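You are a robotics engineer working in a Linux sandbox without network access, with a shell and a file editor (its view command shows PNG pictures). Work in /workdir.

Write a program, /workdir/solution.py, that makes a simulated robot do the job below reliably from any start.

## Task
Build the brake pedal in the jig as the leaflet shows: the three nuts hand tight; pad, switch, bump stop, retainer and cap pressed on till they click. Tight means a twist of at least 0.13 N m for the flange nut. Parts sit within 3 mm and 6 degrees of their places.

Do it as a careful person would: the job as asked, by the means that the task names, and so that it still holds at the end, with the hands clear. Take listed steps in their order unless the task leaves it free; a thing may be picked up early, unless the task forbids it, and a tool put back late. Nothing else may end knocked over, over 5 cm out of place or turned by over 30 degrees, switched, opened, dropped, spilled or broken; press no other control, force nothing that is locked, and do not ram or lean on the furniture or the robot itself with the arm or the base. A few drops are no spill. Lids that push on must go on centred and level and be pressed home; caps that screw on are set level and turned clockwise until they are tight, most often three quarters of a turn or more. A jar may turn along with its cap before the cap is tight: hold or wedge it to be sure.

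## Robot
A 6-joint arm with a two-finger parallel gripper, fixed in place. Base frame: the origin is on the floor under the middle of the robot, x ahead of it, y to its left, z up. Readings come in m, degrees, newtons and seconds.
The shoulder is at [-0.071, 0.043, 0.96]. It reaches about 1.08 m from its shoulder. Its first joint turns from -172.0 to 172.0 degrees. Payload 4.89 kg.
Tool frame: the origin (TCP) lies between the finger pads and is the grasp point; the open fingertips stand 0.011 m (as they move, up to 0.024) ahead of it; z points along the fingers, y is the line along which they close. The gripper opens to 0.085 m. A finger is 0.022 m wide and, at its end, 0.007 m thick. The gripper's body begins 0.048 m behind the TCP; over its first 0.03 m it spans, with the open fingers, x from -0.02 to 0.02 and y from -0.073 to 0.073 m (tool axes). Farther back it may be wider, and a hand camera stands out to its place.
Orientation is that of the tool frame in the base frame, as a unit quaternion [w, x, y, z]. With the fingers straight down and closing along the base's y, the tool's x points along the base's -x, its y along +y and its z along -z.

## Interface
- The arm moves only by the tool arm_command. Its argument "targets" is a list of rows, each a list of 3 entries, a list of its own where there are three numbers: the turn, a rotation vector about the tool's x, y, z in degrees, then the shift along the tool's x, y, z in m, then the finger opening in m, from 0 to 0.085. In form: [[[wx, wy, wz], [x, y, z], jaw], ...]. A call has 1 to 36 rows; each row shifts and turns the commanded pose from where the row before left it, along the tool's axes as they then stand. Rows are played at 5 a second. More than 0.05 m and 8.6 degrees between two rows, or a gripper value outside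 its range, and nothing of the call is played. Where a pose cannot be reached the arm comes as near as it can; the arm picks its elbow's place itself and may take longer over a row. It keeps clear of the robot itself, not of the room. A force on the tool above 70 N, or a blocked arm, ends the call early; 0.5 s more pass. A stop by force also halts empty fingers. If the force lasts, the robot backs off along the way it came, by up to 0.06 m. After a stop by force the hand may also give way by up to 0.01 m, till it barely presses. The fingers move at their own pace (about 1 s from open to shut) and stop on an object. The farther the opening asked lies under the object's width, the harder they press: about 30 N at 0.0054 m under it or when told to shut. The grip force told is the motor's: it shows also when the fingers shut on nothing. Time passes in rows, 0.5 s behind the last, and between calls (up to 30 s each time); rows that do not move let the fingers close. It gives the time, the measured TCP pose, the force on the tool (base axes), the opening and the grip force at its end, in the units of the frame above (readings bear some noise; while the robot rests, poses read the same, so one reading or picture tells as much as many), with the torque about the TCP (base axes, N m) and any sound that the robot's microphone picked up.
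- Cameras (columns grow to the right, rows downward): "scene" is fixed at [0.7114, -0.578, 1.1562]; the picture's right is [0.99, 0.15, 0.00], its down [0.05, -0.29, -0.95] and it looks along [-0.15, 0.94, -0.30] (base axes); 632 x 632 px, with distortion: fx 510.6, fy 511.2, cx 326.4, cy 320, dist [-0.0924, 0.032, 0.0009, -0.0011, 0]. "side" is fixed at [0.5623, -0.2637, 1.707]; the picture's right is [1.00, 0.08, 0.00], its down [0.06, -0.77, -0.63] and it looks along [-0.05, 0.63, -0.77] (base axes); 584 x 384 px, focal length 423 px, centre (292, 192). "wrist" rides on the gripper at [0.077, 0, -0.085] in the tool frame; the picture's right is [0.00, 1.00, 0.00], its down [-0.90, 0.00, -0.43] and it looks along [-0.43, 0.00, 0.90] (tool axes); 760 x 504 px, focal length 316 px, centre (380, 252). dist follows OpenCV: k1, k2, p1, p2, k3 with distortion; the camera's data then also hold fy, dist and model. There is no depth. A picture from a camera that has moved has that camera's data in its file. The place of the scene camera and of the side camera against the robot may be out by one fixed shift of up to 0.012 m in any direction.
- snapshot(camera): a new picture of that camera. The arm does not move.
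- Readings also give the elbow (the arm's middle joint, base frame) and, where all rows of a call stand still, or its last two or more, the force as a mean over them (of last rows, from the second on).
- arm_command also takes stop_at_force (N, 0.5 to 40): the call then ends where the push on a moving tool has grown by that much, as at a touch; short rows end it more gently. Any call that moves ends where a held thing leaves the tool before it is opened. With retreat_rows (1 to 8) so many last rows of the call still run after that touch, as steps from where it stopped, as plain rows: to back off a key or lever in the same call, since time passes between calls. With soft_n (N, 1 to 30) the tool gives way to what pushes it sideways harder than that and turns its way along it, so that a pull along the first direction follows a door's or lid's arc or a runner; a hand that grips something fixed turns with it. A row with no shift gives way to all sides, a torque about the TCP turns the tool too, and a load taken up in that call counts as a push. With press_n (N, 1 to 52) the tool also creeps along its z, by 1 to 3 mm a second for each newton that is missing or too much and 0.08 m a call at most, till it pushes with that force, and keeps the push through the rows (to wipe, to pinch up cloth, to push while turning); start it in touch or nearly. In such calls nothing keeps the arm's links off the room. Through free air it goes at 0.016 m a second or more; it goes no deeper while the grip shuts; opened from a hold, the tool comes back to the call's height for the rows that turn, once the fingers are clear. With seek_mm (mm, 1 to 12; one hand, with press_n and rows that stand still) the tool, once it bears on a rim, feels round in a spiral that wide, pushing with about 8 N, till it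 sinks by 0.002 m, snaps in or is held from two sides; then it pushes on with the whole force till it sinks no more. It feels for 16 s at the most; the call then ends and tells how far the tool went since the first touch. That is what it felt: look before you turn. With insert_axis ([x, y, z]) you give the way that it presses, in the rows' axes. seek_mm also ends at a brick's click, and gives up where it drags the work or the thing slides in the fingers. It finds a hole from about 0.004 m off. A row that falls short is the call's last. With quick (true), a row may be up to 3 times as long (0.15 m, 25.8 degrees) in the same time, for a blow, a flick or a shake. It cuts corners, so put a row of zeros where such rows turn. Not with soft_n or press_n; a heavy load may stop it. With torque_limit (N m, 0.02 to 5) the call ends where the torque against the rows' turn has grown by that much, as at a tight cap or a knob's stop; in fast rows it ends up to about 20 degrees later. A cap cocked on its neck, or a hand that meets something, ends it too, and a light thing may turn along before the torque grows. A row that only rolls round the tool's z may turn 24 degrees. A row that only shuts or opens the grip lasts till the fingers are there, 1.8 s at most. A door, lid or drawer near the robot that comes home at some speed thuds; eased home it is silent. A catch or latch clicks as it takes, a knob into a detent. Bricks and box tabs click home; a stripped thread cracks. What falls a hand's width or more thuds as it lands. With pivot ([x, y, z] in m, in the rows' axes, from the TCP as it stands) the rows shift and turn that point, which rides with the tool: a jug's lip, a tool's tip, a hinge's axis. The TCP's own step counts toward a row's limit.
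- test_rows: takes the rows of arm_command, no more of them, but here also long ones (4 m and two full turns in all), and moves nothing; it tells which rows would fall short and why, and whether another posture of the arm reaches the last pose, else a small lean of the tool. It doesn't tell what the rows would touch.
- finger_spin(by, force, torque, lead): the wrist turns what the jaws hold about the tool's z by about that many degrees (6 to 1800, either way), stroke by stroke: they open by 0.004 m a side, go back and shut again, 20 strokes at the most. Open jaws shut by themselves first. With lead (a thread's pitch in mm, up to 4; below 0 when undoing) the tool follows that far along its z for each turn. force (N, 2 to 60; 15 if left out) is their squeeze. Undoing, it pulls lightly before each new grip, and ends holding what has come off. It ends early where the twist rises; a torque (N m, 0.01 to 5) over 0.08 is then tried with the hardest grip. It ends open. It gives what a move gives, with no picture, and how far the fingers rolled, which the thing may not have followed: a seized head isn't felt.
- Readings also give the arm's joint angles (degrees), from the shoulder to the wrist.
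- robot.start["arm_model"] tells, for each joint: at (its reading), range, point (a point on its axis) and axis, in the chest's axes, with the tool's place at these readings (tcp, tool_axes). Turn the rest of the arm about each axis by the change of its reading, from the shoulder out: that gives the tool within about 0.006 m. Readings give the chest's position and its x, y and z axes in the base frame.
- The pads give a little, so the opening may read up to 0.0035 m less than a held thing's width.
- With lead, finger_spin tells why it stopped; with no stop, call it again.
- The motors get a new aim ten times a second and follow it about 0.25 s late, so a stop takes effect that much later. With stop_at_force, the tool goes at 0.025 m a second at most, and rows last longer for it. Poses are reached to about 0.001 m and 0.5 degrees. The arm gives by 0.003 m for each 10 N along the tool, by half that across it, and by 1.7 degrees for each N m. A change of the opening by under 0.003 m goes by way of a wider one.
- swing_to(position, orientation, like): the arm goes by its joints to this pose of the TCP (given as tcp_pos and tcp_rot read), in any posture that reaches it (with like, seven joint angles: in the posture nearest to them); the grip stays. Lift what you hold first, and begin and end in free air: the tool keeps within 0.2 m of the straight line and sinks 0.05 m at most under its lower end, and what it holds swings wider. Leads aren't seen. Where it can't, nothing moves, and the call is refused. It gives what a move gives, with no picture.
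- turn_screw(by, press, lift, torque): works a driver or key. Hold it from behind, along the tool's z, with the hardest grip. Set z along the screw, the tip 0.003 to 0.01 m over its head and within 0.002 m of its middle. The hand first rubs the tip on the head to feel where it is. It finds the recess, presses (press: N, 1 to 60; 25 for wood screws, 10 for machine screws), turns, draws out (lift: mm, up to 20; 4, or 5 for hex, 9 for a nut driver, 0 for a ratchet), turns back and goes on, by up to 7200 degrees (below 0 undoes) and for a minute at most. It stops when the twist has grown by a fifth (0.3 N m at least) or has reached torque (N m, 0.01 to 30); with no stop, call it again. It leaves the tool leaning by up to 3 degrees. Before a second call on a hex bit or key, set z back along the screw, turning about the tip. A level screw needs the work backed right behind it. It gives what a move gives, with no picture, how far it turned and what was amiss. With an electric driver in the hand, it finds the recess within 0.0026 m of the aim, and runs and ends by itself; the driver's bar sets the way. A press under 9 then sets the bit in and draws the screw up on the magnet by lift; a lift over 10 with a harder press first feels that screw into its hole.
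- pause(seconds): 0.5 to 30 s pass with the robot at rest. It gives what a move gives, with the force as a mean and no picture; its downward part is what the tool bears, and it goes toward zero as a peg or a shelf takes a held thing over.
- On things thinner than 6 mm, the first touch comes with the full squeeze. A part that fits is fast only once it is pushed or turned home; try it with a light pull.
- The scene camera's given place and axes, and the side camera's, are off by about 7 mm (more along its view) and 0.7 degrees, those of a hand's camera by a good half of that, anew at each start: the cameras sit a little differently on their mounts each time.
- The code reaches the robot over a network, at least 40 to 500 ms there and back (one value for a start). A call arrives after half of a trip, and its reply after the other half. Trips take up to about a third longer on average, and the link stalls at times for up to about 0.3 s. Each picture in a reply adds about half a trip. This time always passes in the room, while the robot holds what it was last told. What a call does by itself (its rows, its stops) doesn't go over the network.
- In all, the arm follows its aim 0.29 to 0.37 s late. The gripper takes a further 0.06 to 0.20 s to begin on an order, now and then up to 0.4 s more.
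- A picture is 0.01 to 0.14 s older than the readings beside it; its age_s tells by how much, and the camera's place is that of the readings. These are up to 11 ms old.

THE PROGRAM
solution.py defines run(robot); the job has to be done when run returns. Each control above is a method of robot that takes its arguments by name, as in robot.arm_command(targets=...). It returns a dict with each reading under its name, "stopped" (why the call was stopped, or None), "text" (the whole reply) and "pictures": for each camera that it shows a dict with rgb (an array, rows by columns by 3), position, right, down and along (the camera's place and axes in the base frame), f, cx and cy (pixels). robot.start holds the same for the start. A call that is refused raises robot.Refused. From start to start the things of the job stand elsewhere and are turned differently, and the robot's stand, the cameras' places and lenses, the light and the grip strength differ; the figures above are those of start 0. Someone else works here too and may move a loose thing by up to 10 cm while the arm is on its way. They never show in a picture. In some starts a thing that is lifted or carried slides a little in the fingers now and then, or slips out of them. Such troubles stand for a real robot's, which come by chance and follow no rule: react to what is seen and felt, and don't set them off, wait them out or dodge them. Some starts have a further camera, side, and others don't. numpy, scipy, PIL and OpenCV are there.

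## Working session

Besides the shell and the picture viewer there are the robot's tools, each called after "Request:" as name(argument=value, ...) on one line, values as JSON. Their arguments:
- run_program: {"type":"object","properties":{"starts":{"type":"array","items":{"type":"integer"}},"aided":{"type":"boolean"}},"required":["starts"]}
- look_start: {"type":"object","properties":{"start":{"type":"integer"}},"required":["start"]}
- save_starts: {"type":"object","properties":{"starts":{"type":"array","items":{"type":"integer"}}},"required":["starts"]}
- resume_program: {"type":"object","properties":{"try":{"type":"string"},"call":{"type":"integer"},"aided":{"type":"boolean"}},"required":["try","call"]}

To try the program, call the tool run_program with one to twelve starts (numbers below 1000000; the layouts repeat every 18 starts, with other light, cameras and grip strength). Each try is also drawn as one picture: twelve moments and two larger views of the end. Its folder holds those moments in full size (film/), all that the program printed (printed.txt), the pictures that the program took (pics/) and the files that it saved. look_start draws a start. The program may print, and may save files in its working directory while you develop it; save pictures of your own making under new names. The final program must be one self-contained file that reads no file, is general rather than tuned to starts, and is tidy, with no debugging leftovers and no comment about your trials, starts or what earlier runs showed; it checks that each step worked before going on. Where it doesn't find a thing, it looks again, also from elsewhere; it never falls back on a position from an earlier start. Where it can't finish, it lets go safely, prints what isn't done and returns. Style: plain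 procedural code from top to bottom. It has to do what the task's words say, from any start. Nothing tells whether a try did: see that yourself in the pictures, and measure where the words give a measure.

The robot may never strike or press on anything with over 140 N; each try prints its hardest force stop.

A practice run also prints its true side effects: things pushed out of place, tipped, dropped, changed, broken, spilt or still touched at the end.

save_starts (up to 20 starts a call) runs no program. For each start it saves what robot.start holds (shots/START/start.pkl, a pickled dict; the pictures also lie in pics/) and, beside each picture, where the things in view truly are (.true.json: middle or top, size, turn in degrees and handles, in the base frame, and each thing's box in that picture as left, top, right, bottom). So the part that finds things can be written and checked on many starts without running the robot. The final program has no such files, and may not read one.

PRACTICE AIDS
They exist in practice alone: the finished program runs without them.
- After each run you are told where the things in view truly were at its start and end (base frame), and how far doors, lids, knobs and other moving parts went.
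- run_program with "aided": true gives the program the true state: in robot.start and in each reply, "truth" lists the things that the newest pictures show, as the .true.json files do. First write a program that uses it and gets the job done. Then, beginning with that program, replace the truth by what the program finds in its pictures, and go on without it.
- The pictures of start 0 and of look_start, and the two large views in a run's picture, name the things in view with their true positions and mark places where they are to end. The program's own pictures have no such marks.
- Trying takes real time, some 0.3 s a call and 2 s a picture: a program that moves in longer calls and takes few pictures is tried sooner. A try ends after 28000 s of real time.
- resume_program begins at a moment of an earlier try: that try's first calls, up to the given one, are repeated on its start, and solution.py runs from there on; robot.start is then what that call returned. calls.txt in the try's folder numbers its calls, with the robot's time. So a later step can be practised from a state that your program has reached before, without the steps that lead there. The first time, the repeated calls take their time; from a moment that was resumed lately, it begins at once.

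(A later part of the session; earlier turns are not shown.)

View /workdir/m.png

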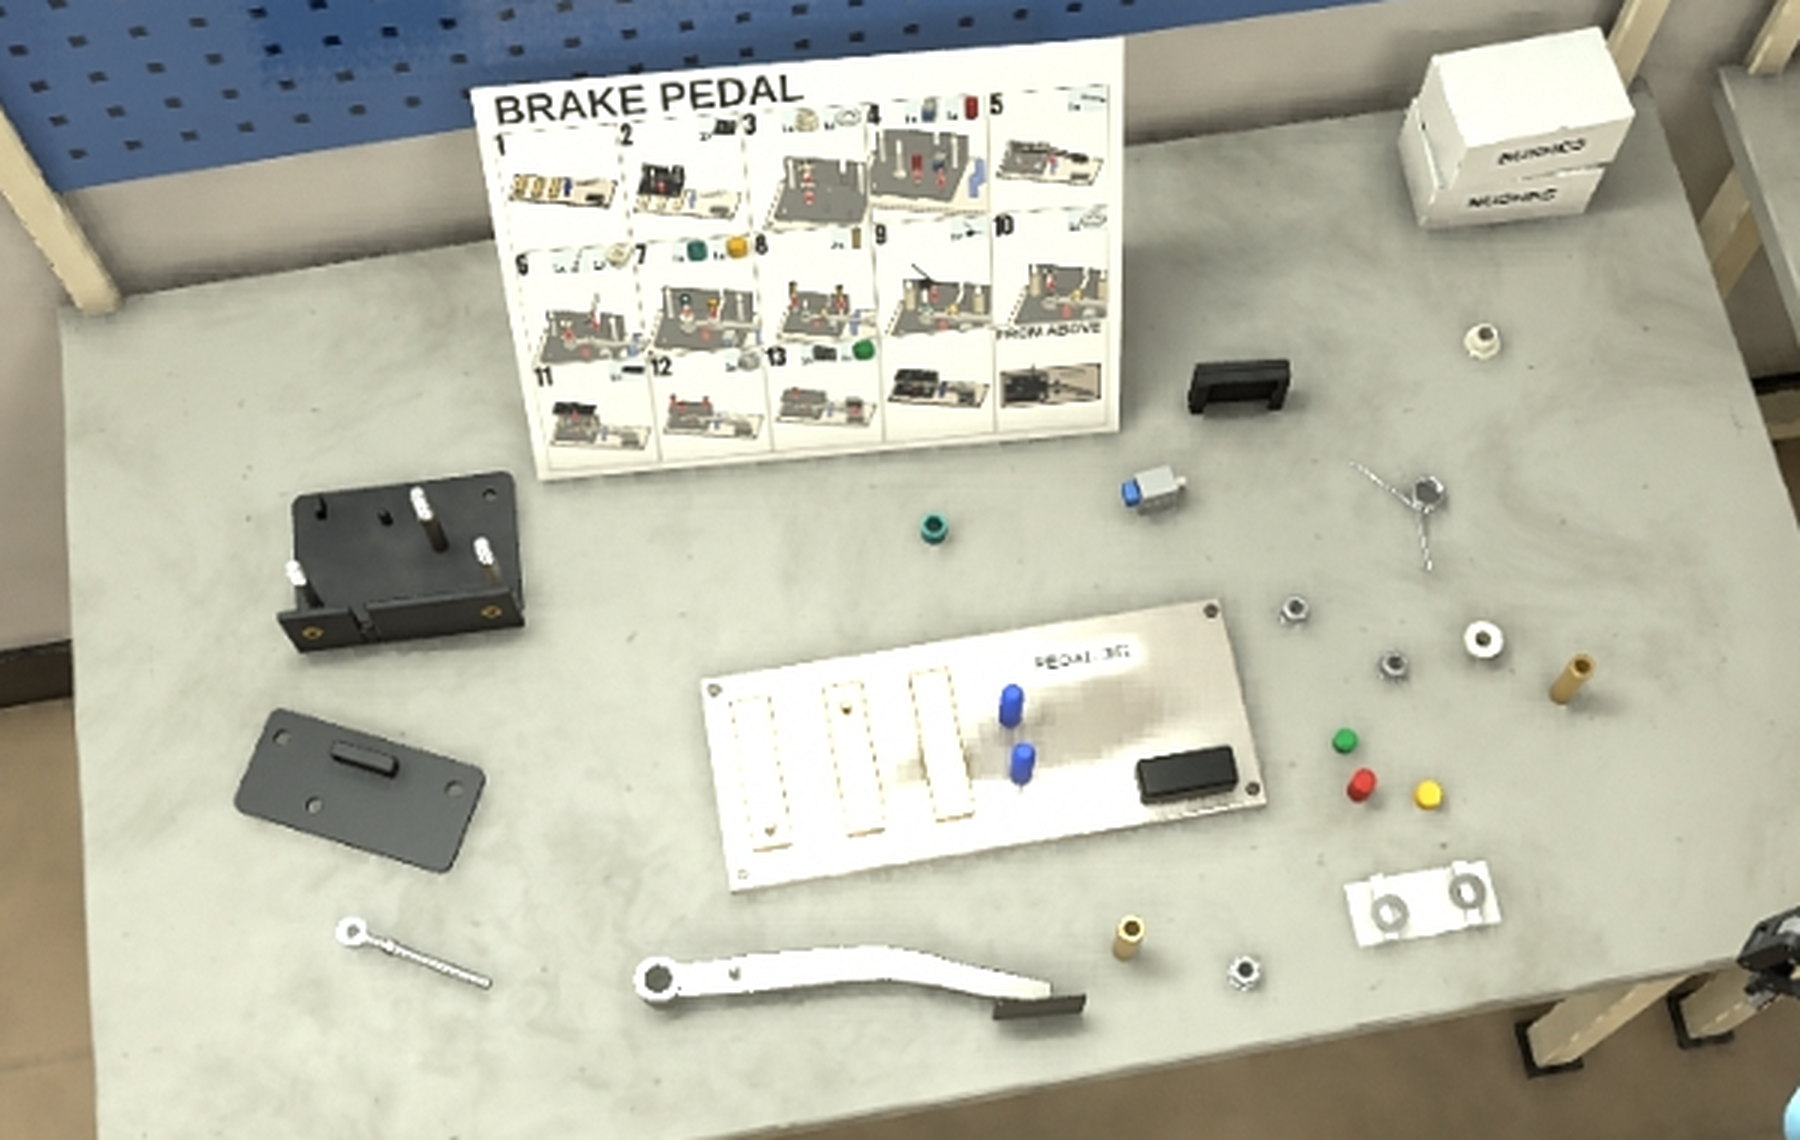

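```bash
mkdir -p /workdir/dev; cd /workdir/dev; cat > geo.py <<'EOF'
import numpy as np, cv2, json, pickle
def ray(cam,u,v):
    if cam.get('dist') is not None:
        K=np.array([[cam['f'],0,cam['cx']],[0,cam.get('fy',cam['f']),cam['cy']],[0,0,1]])
        x,y=cv2.undistortPoints(np.array([[[u,v]]],float),K,np.array(cam['dist'],float))[0,0]
    else:
        x,y=(u-cam['cx'])/cam['f'],(v-cam['cy'])/cam['f']
    d=x*np.array(cam['right'])+y*np.array(cam['down'])+np.array(cam['along'])
    return np.array(cam['position'],float),d/np.linalg.norm(d)
def tri(obs):
    A=np.zeros((3,3));b=np.zeros(3)
    for cam,u,v in obs:
        o,d=ray(cam,u,v);M=np.eye(3)-np.outer(d,d);A+=M;b+=M@o
    return np.linalg.solve(A,b)
def onz(cam,u,v,z):
    o,d=ray(cam,u,v);return o+d*(z-o[2])/d[2]
def start(s): return pickle.load(open(f'/workdir/shots/{s}/start.pkl','rb'))
EOF
python3 -c "
from geo import *
p=start(0)['pictures']
for a,b in zip([(410,213),(527,231),(474,351),(366,313)],[(365,31),(494,98),(432,192),(323,135)]):
    print(tri([(p['scene'],*a),(p['side'],*b)]).round(3))
p=start(1)['pictures']
for u,v in [(701,678),(1219,598),(1266,803),(732,891)]:
    print(onz(p['scene'],20+u/3,80+v/3,0.75).round(3))
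"
```

```text
[0.708 0.972 1.009]
[1.004 0.658 1.011]
[0.894 0.548 0.749]
[0.599 0.765 0.756]
[0.429 0.77  0.75 ]
[0.688 0.507 0.75 ]
[0.579 0.399 0.75 ]
[0.319 0.66  0.75 ]
```

```bash
cd /workdir/dev; python3 -c "
from geo import *
p=start(4)['pictures']
for u,v in [(456,279),(551,360)]:
    print(onz(p['scene'],u,v,0.745).round(3))
"
cd ..; python3 -c "
from PIL import Image
W=Image.new('RGB',(1264+1168,1264))
W.paste(Image.open('shots/4/pics/000_scene.png').resize((1264,1264)),(0,0))
W.paste(Image.open('shots/4/pics/000_side.png').resize((1168,768)),(1264,0))
W.paste(Image.open('shots/4/pics/000_wrist.png'),(1264,768))
W.resize((W.width*3//4,W.height*3//4)).save('m.png')
"
```

```text
[0.535 0.706 0.745]
[0.781 0.371 0.745]
```

View /workdir/m.png

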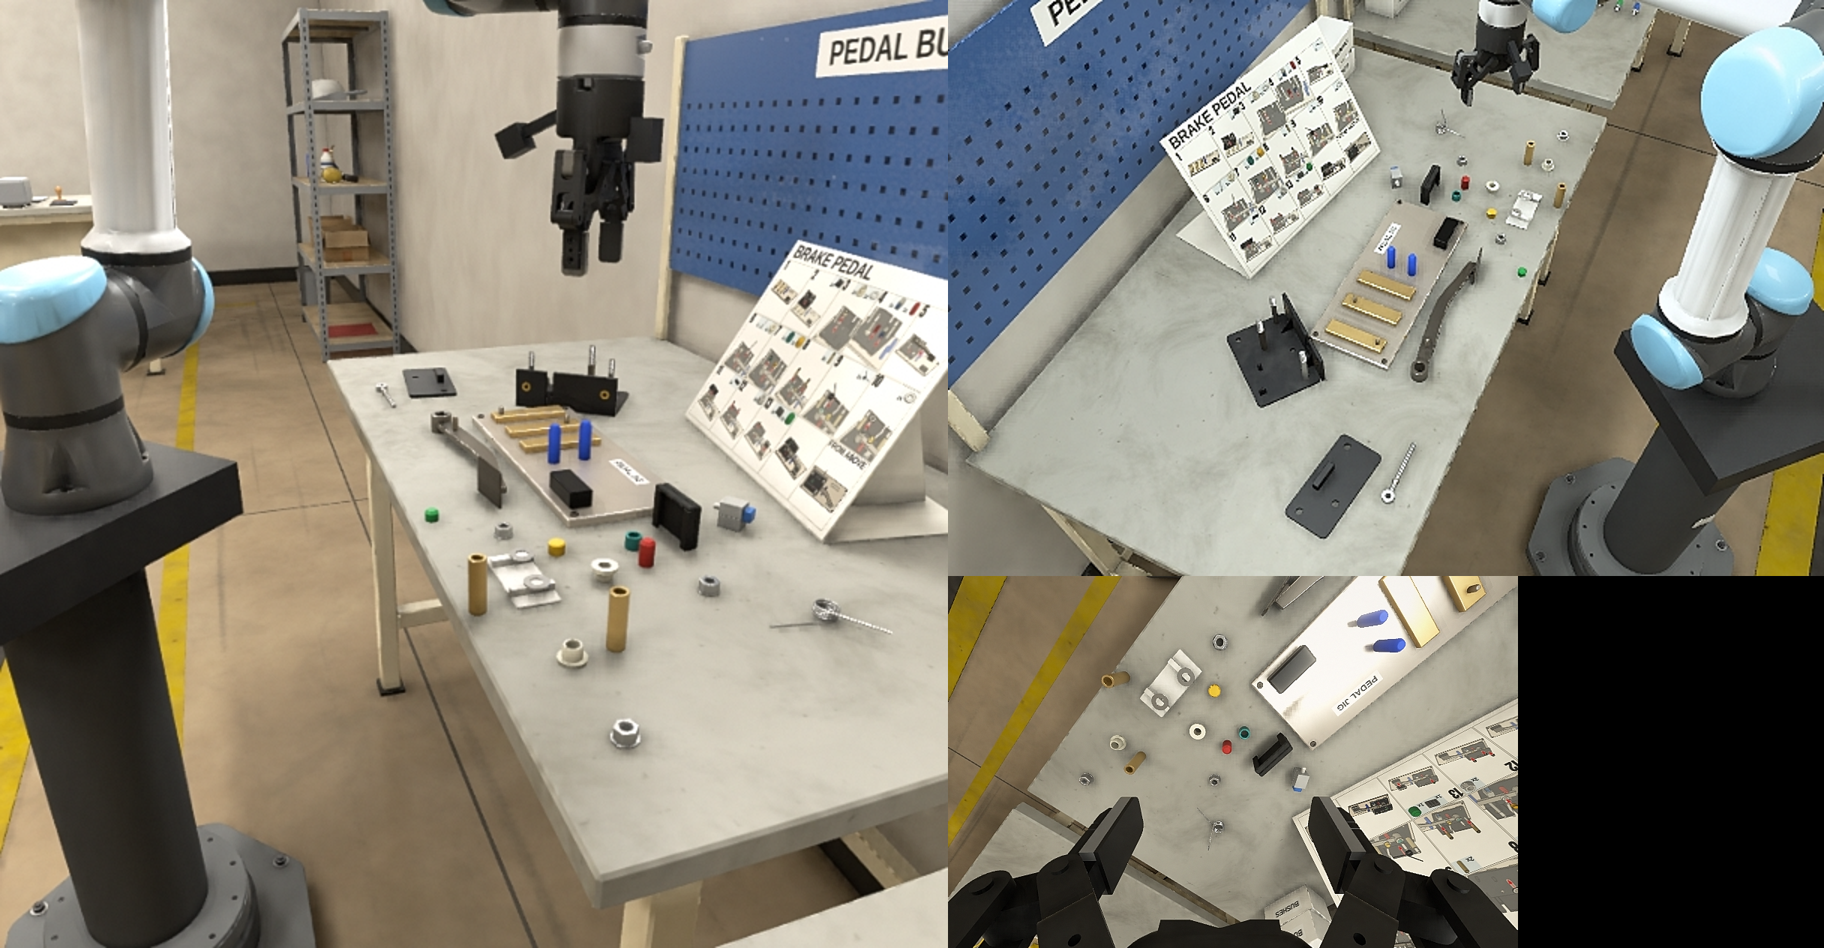

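```bash
cd /workdir/dev; cat > mot0.py <<'EOF'
import numpy as np, cv2, pickle, time
from scipy.spatial.transform import Rotation as Rot
def pose_of(r):
    w,x,y,z=r['tcp_rot']
    return np.array(r['tcp_pos'],float),Rot.from_quat([x,y,z,w]).as_matrix()
def rows_between(p0,R0,p1,R1,jaw,step=0.045,turn=8.0):
    rv=Rot.from_matrix(R0.T@R1).as_rotvec()
    n=max(1,int(np.ceil(max(np.linalg.norm(p1-p0)/step,np.degrees(np.linalg.norm(rv))/turn))))
    rows=[];R=R0
    for i in range(n):
        rows.append([np.degrees(rv/n).tolist(),(R.T@(p1-p0)/n).tolist(),jaw])
        R=R@Rot.from_rotvec(rv/n).as_matrix()
    return rows
S={}
def go(robot,p,R,jaw=0.085,**kw):
    p0,R0=pose_of(S['r'])
    rows=rows_between(p0,R0,np.array(p,float),R,jaw)
    for i in range(0,len(rows),36):
        S['r']=robot.arm_command(targets=rows[i:i+36],**kw)
    p2,R2=pose_of(S['r'])
    print('go err',((p2-p)*1000).round(1),np.degrees(Rot.from_matrix(R2.T@R).magnitude()).round(2),S['r']['stopped'],list(S['r'].get('pictures',{})),S['r']['joint angles'])
    return S['r']
def down(yaw):
    c,s=np.cos(np.radians(yaw)),np.sin(np.radians(yaw))
    return np.array([[-c,-s,0],[-s,c,0],[0,0,-1.]])
CAM=np.array([0.077,0,-0.085])
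CAMR=np.array([[0,1,0],[-0.9028,0,-0.43],[-0.43,0,0.9028]]).T
def snap(robot,name,cam='wrist'):
    r=robot.snapshot(camera=cam)
    pickle.dump(r,open(name+'.pkl','wb'))
    return r
EOF
cat mot0.py > ../solution.py; cat >> ../solution.py <<'EOF'
def run(robot):
    S['r']=robot.start
    BL=np.array([0.535,0.706,0.745]);u=np.array([0.592,-0.806,0]);nh=np.array([0.806,0.592,0]);Z=np.array([0,0,1.])
    up=0.5*nh+0.866*Z; al=0.866*nh-0.5*Z
    Rc=np.array([-u,up,al]).T
    R=Rc@CAMR.T
    U,_,V=np.linalg.svd(R);R=U@V
    k=0
    c=BL+u*0.21+up*0.2-al*0.28
    r=go(robot,c-R@CAM,R); print(r['text']); print(r.keys())
    r=snap(robot,'l_all'); print(r['text']); print(r.keys())
    for b,order in ((0.27,1),(0.18,-1),(0.10,1)):
        for a in (0.09,0.21,0.33)[::order]:
            c=BL+u*a+up*b-al*0.155
            go(robot,c-R@CAM,R)
            snap(robot,f'l{k}');k+=1
EOF
```

```text
(no output)
```

Request:
run_program(starts=[4], aided=true)

```text
start 4: the program ran to its end; ended at 22 s after 20 calls; force stops 0; side effects: none; picture: runs/003_start4/film.png
truly, at the start (base frame, m): pedal housing middle [0.347, 0.691, 0.786], turned -172.0 degrees; bare pedal arm middle [0.327, 0.377, 0.763], turned -37.0 degrees; thrust washer middle [0.506, 0.159, 0.753], turned -43.0 degrees; flanged bush middle [0.613, 0.032, 0.748], turned 121.0 degrees; spacer tube middle [0.507, 0.063, 0.768], turned 125.0 degrees; thrust washer middle [0.542, 0.116, 0.753], turned -31.0 degrees; flanged bush middle [0.589, 0.171, 0.748], turned -75.0 degrees; spacer tube middle [0.638, 0.066, 0.768], turned -60.0 degrees; push rod middle [0.074, 0.56, 0.745], turned -134.0 degrees; spring sleeve middle [0.594, 0.247, 0.748], turned -72.0 degrees; return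 spring middle [0.796, 0.176, 0.747], turned -146.0 degrees; housing cover middle [0.09, 0.663, 0.751], turned -53.0 degrees; ribbed pad middle [0.625, 0.292, 0.765], turned 137.0 degrees; rod retainer middle [0.526, 0.2, 0.746], turned -79.0 degrees; bump stop middle [0.617, 0.218, 0.754], turned -135.0 degrees; stop lamp switch middle [0.675, 0.347, 0.755], turned 80.0 degrees
truly, at the end (base frame, m): pedal housing middle [0.347, 0.691, 0.786], turned -172.0 degrees; bare pedal arm middle [0.327, 0.377, 0.763], turned -37.0 degrees; thrust washer middle [0.506, 0.159, 0.753], turned -43.0 degrees; flanged bush middle [0.613, 0.032, 0.748], turned 121.0 degrees; spacer tube middle [0.507, 0.063, 0.768], turned 125.0 degrees; thrust washer middle [0.542, 0.116, 0.753], turned -31.0 degrees; flanged bush middle [0.589, 0.171, 0.748], turned -75.0 degrees; spacer tube middle [0.638, 0.066, 0.768], turned -60.0 degrees; push rod middle [0.074, 0.56, 0.745], turned -134.0 degrees; spring sleeve middle [0.594, 0.247, 0.748], turned -72.0 degrees; return spring middle [0.796, 0.176, 0.747], turned -146.0 degrees; housing cover middle [0.09, 0.663, 0.751], turned -53.0 degrees; ribbed pad middle [0.625, 0.292, 0.765], turned 137.0 degrees; rod retainer middle [0.526, 0.2, 0.746], turned -79.0 degrees; bump stop middle [0.617, 0.218, 0.754], turned -135.0 degrees; stop lamp switch middle [0.675, 0.347, 0.755], turned 80.0 degrees
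go err [-0.5  0.7  0.5] 0.14 None [] [31.2, 26.0, 0.0, 89.1, 149.4, 87.1, -4.3]
clock: 2.2
tcp_pos: [0.6339, 0.5192, 1.0323]
tcp_rot: [0.281, -0.298, 0.907, 0.092]
wrist_force: [0.3, -0.2, -1.0]
ft_torque: [0.0, -0.01, -0.04]
grip_width: 0.0851
grip_force: 0.1
joint angles: [31.2, 26.0, 0.0, 89.1, 149.4, 87.1, -4.3]
elbow: [0.2154, 0.1038, 1.3407]
joints allow a turn about the tool's z of: [180.0, -170.0]
chest position: [0.0001, 0.0, 0.96]
chest axes: [[1.0, 0.0001, 0.0], [-0.0001, 1.0, -0.0001], [0.0, 0.0001, 1.0]]
dict_keys(['stopped', 'text', 'clock', 'tcp_pos', 'tcp_rot', 'wrist_force', 'ft_torque', 'grip_width', 'grip_force', 'joint angles', 'elbow', "joints allow a turn about the tool's z of", 'chest position', 'chest axes', 'truth', 'pictures'])
taken
dict_keys(['stopped', 'text', 'taken', 'truth', 'pictures'])
go err [-0.6 -0.7 -0.2] 0.08 None [] [40.9, 48.9, 0.0, 51.0, 134.2, 92.6, 3.8]
go err [ 1.1  0.3 -0.2] 0.22 None [] [32.0, 45.6, 0.0, 56.9, 137.1, 87.3, -3.5]
go err [-1.2 -0.4 -0.3] 0.26 None [] [23.2, 44.7, 0.0, 58.4, 137.0, 82.3, -10.9]
go err [-0.2 -0.   1.3] 0.46 None [] [22.5, 42.4, 0.0, 74.6, 151.1, 82.3, -11.1]
go err [ 0.3  0.7 -1.5] 0.35 None [] [32.0, 43.2, 0.0, 73.5, 151.1, 88.0, -3.4]
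go err [ 0.3 -1.4  1.5] 0.34 None [] [41.1, 45.7, 0.0, 68.2, 148.0, 92.6, 3.8]
go err [ 0.3 -1.  -0.8] 0.22 None [] [41.4, 46.0, 0.0, 79.9, 160.2, 92.8, 4.0]
go err [-0.9  1.3 -0.2] 0.32 None [] [31.6, 43.4, 0.0, 84.9, 162.7, 87.0, -3.8]
go err [ 0.1 -0.2 -1.7] 0.19 None [] [21.6, 43.0, 0.0, 85.7, 162.3, 81.8, -11.9]
```

```bash
cd /workdir; ls runs/003_start4 runs/003_start4/pics; cat runs/003_start4/calls.txt | head -8; python3 -c "
import pickle
r=pickle.load(open('runs/003_start4/l_all.pkl','rb'))
print(r['truth'])
print({k:v for k,v in r['pictures']['wrist'].items() if k!='rgb'})
"; python3 -c "
from PIL import Image
import glob
f=sorted(glob.glob('runs/003_start4/pics/*wrist.png'));print(f)
Image.open(f[1]).rotate(180).resize((1520,1008),Image.LANCZOS).save('m.png')
"
```

```text
runs/003_start4:
calls.txt
film
film.png
l0.pkl
l1.pkl
l2.pkl
l3.pkl
l4.pkl
l5.pkl
l6.pkl
l7.pkl
l8.pkl
l_all.pkl
pics
printed.txt
solution.py

runs/003_start4/pics:
000_scene.json
000_scene.png
000_side.json
000_side.png
000_wrist.json
000_wrist.png
002_wrist.json
002_wrist.png
004_wrist.json
004_wrist.png
007_wrist.json
007_wrist.png
009_wrist.json
009_wrist.png
011_wrist.json
011_wrist.png
014_wrist.json
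014_wrist.png
016_wrist.json
016_wrist.png
018_wrist.json
018_wrist.png
021_wrist.json
021_wrist.png
023_wrist.json
023_wrist.png
1 2.2 s arm_command
2 2.5 s snapshot
3 4.5 s arm_command
4 4.7 s snapshot
5 6.4 s arm_command
6 6.6 s snapshot
7 8.2 s arm_command
8 8.5 s snapshot
[{'name': 'pedal housing', 'centre': [0.347, 0.691, 0.786], 'size': [0.16, 0.121, 0.092], 'yaw': -172.0, 'tilt': 0, 'foot_top_z': [0.74, 0.831]}, {'name': 'bare pedal arm', 'centre': [0.327, 0.377, 0.763], 'size': [0.291, 0.059, 0.046], 'yaw': -37.0, 'tilt': 0, 'foot_top_z': [0.74, 0.786]}, {'name': 'thrust washer', 'centre': [0.506, 0.159, 0.753], 'size': [0.026, 0.025, 0.002], 'yaw': -43.0, 'tilt': 0, 'foot_top_z': [0.752, 0.754]}, {'name': 'flanged bush', 'centre': [0.613, 0.032, 0.748], 'size': [0.026, 0.025, 0.016], 'yaw': 121.0, 'tilt': 0, 'foot_top_z': [0.74, 0.756]}, {'name': 'spacer tube', 'centre': [0.507, 0.063, 0.768], 'size': [0.017, 0.016, 0.056], 'yaw': 125.0, 'tilt': 0, 'foot_top_z': [0.74, 0.795]}, {'name': 'thrust washer', 'centre': [0.542, 0.116, 0.753], 'size': [0.026, 0.025, 0.002], 'yaw': -31.0, 'tilt': 0, 'foot_top_z': [0.752, 0.754]}, {'name': 'flanged bush', 'centre': [0.589, 0.171, 0.748], 'size': [0.026, 0.025, 0.016], 'yaw': -75.0, 'tilt': 180, 'foot_top_z': [0.74, 0.756]}, {'name': 'spacer tube', 'centre': [0.638, 0.066, 0.768], 'size': [0.017, 0.016, 0.056], 'yaw': -60.0, 'tilt': 0, 'foot_top_z': [0.74, 0.795]}, {'name': 'push rod', 'centre': [0.074, 0.56, 0.745], 'size': [0.02, 0.11, 0.01], 'yaw': -134.0, 'tilt': 1, 'foot_top_z': [0.739, 0.75]}, {'name': 'spring sleeve', 'centre': [0.594, 0.247, 0.748], 'size': [0.018, 0.017, 0.015], 'yaw': -72.0, 'tilt': 0, 'foot_top_z': [0.74, 0.755]}, {'name': 'return spring', 'centre': [0.796, 0.176, 0.747], 'size': [0.097, 0.064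, 0.014], 'yaw': -146.0, 'tilt': 0, 'foot_top_z': [0.74, 0.754]}, {'name': 'housing cover', 'centre': [0.09, 0.663, 0.751], 'size': [0.16, 0.078, 0.022], 'yaw': -53.0, 'tilt': 0, 'foot_top_z': [0.74, 0.762]}, {'name': 'ribbed pad', 'centre': [0.625, 0.292, 0.765], 'size': [0.068, 0.017, 0.05], 'yaw': 137.0, 'tilt': 0, 'foot_top_z': [0.74, 0.79]}, {'name': 'rod retainer', 'centre': [0.526, 0.2, 0.746], 'size': [0.018, 0.018, 0.013], 'yaw': -79.0, 'tilt': 0, 'foot_top_z': [0.74, 0.753]}, {'name': 'bump stop', 'centre': [0.617, 0.218, 0.754], 'size': [0.016, 0.016, 0.028], 'yaw': -135.0, 'tilt': 0, 'foot_top_z': [0.74, 0.768]}, {'name': 'stop lamp switch', 'centre': [0.675, 0.347, 0.755], 'size': [0.02, 0.046, 0.03], 'yaw': 80.0, 'tilt': 0, 'foot_top_z': [0.74, 0.77]}]
{'position': array([0.5448, 0.4539, 1.0578]), 'right': array([-5.939e-01,  8.045e-01, -3.000e-04]), 'down': array([0.4012, 0.2965, 0.8667]), 'along': array([ 0.6973,  0.5146, -0.4989]), 'f': 315.8, 'cx': 380.0, 'cy': 252.0, 'age_s': 0.046}
['runs/003_start4/pics/000_wrist.png', 'runs/003_start4/pics/002_wrist.png', 'runs/003_start4/pics/004_wrist.png', 'runs/003_start4/pics/007_wrist.png', 'runs/003_start4/pics/009_wrist.png', 'runs/003_start4/pics/011_wrist.png', 'runs/003_start4/pics/014_wrist.png', 'runs/003_start4/pics/016_wrist.png', 'runs/003_start4/pics/018_wrist.png', 'runs/003_start4/pics/021_wrist.png', 'runs/003_start4/pics/023_wrist.png']
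```

View /workdir/m.png

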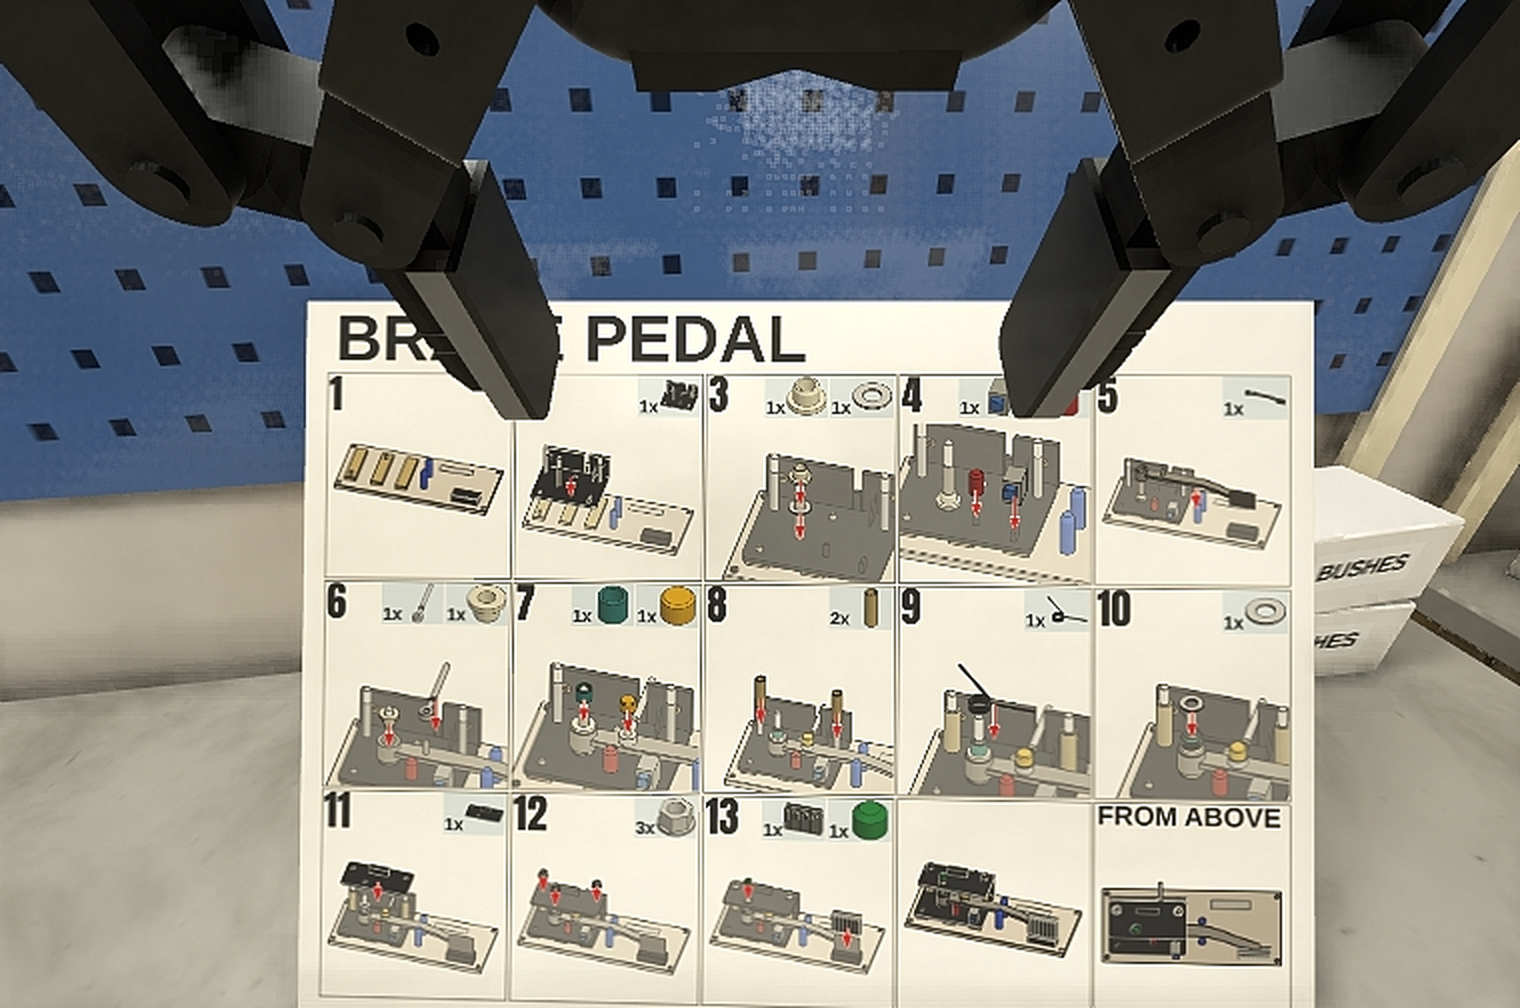

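```bash
cd /workdir; python3 -c "
from PIL import Image
import glob
f=sorted(glob.glob('runs/003_start4/pics/*wrist.png'))[2:]
W=Image.new('RGB',(760*3,504*3))
for i,x in enumerate(f): W.paste(Image.open(x).rotate(180),((i%3)*760,(i//3)*504))
W.resize((1520,1008)).save('m.png')
"
```

```text
(no output)
```

View /workdir/m.png

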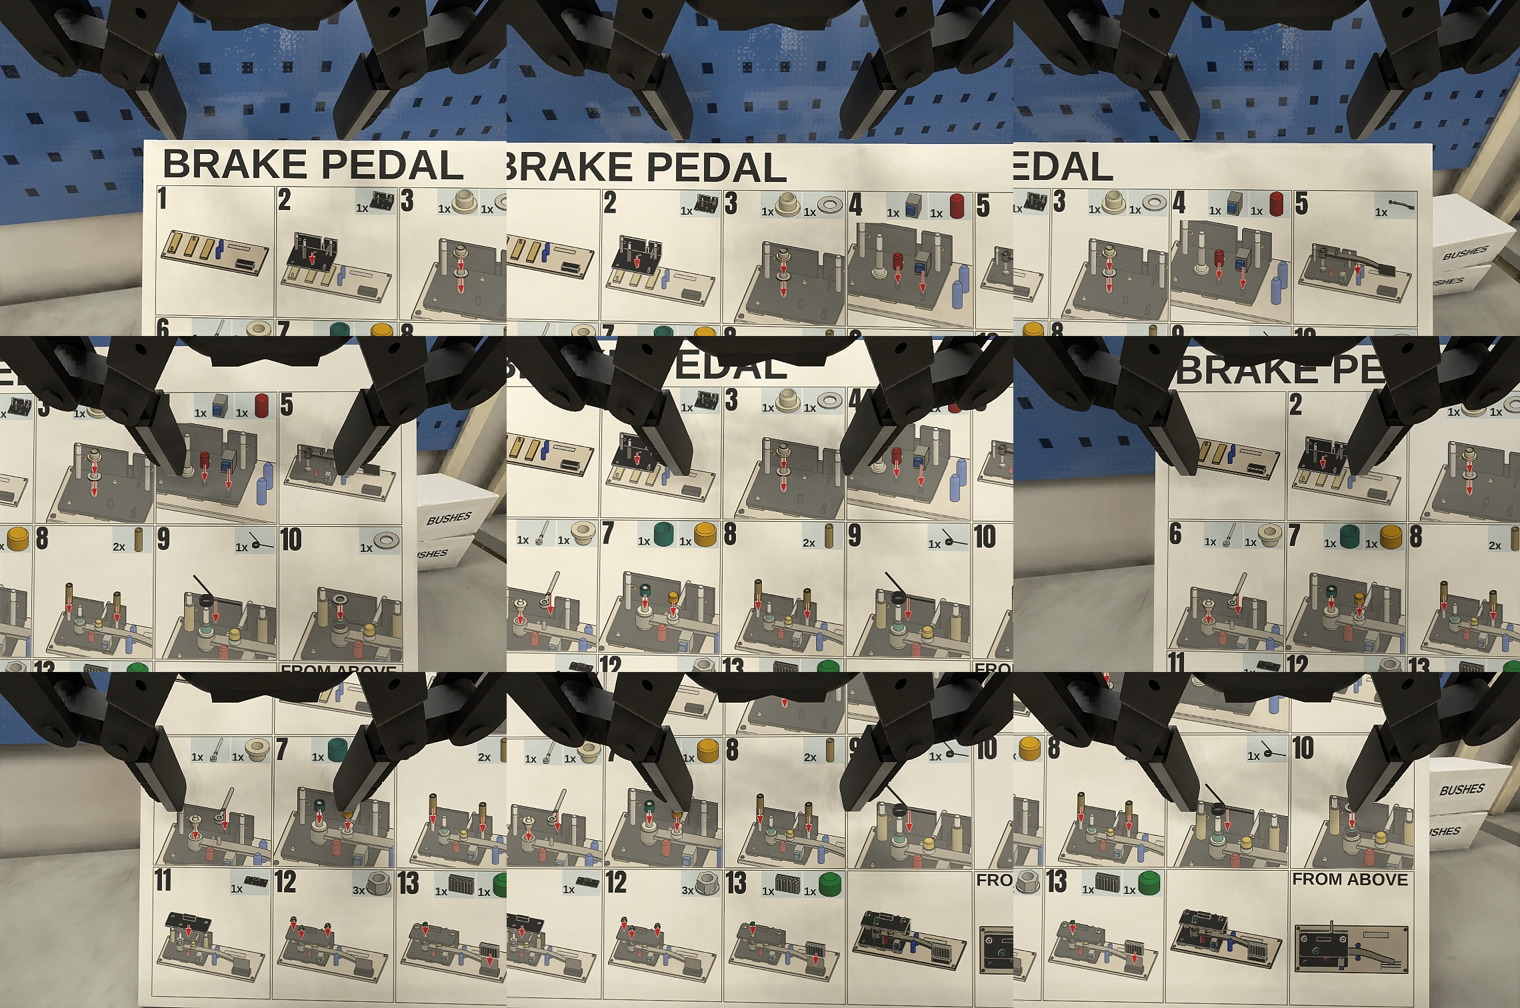

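```bash
cd /workdir; python3 -c "
from PIL import Image
import glob
f=sorted(glob.glob('runs/003_start4/pics/*wrist.png'))[2:]
I=[Image.open(x).rotate(180) for x in f]
def c(i,x0,y0): 
    x0=x0*1.5-760*(i%3); y0=y0*1.5-504*(i//3)
    return I[i].crop((x0,y0,x0+200,y0+210)).resize((600,630),Image.LANCZOS)
P=[c(0,272,185),c(1,720,185),c(1,843,185),c(2,1290,185),c(5,1165,520),c(4,598,518),c(4,720,518),c(3,152,522),c(3,274,522),c(6,150,866),c(7,722,866),c(8,1163,866),c(8,1287,866)]
W=Image.new('RGB',(1800,1260))
for i in range(6): W.paste(P[i],((i%3)*600,(i//3)*630))
W.save('m.png')
for i,k in enumerate([7,8,9,10,11,12]): W.paste(P[k],((i%3)*600,(i//3)*630))
W.save('m2.png')
"
```

```text
(no output)
```

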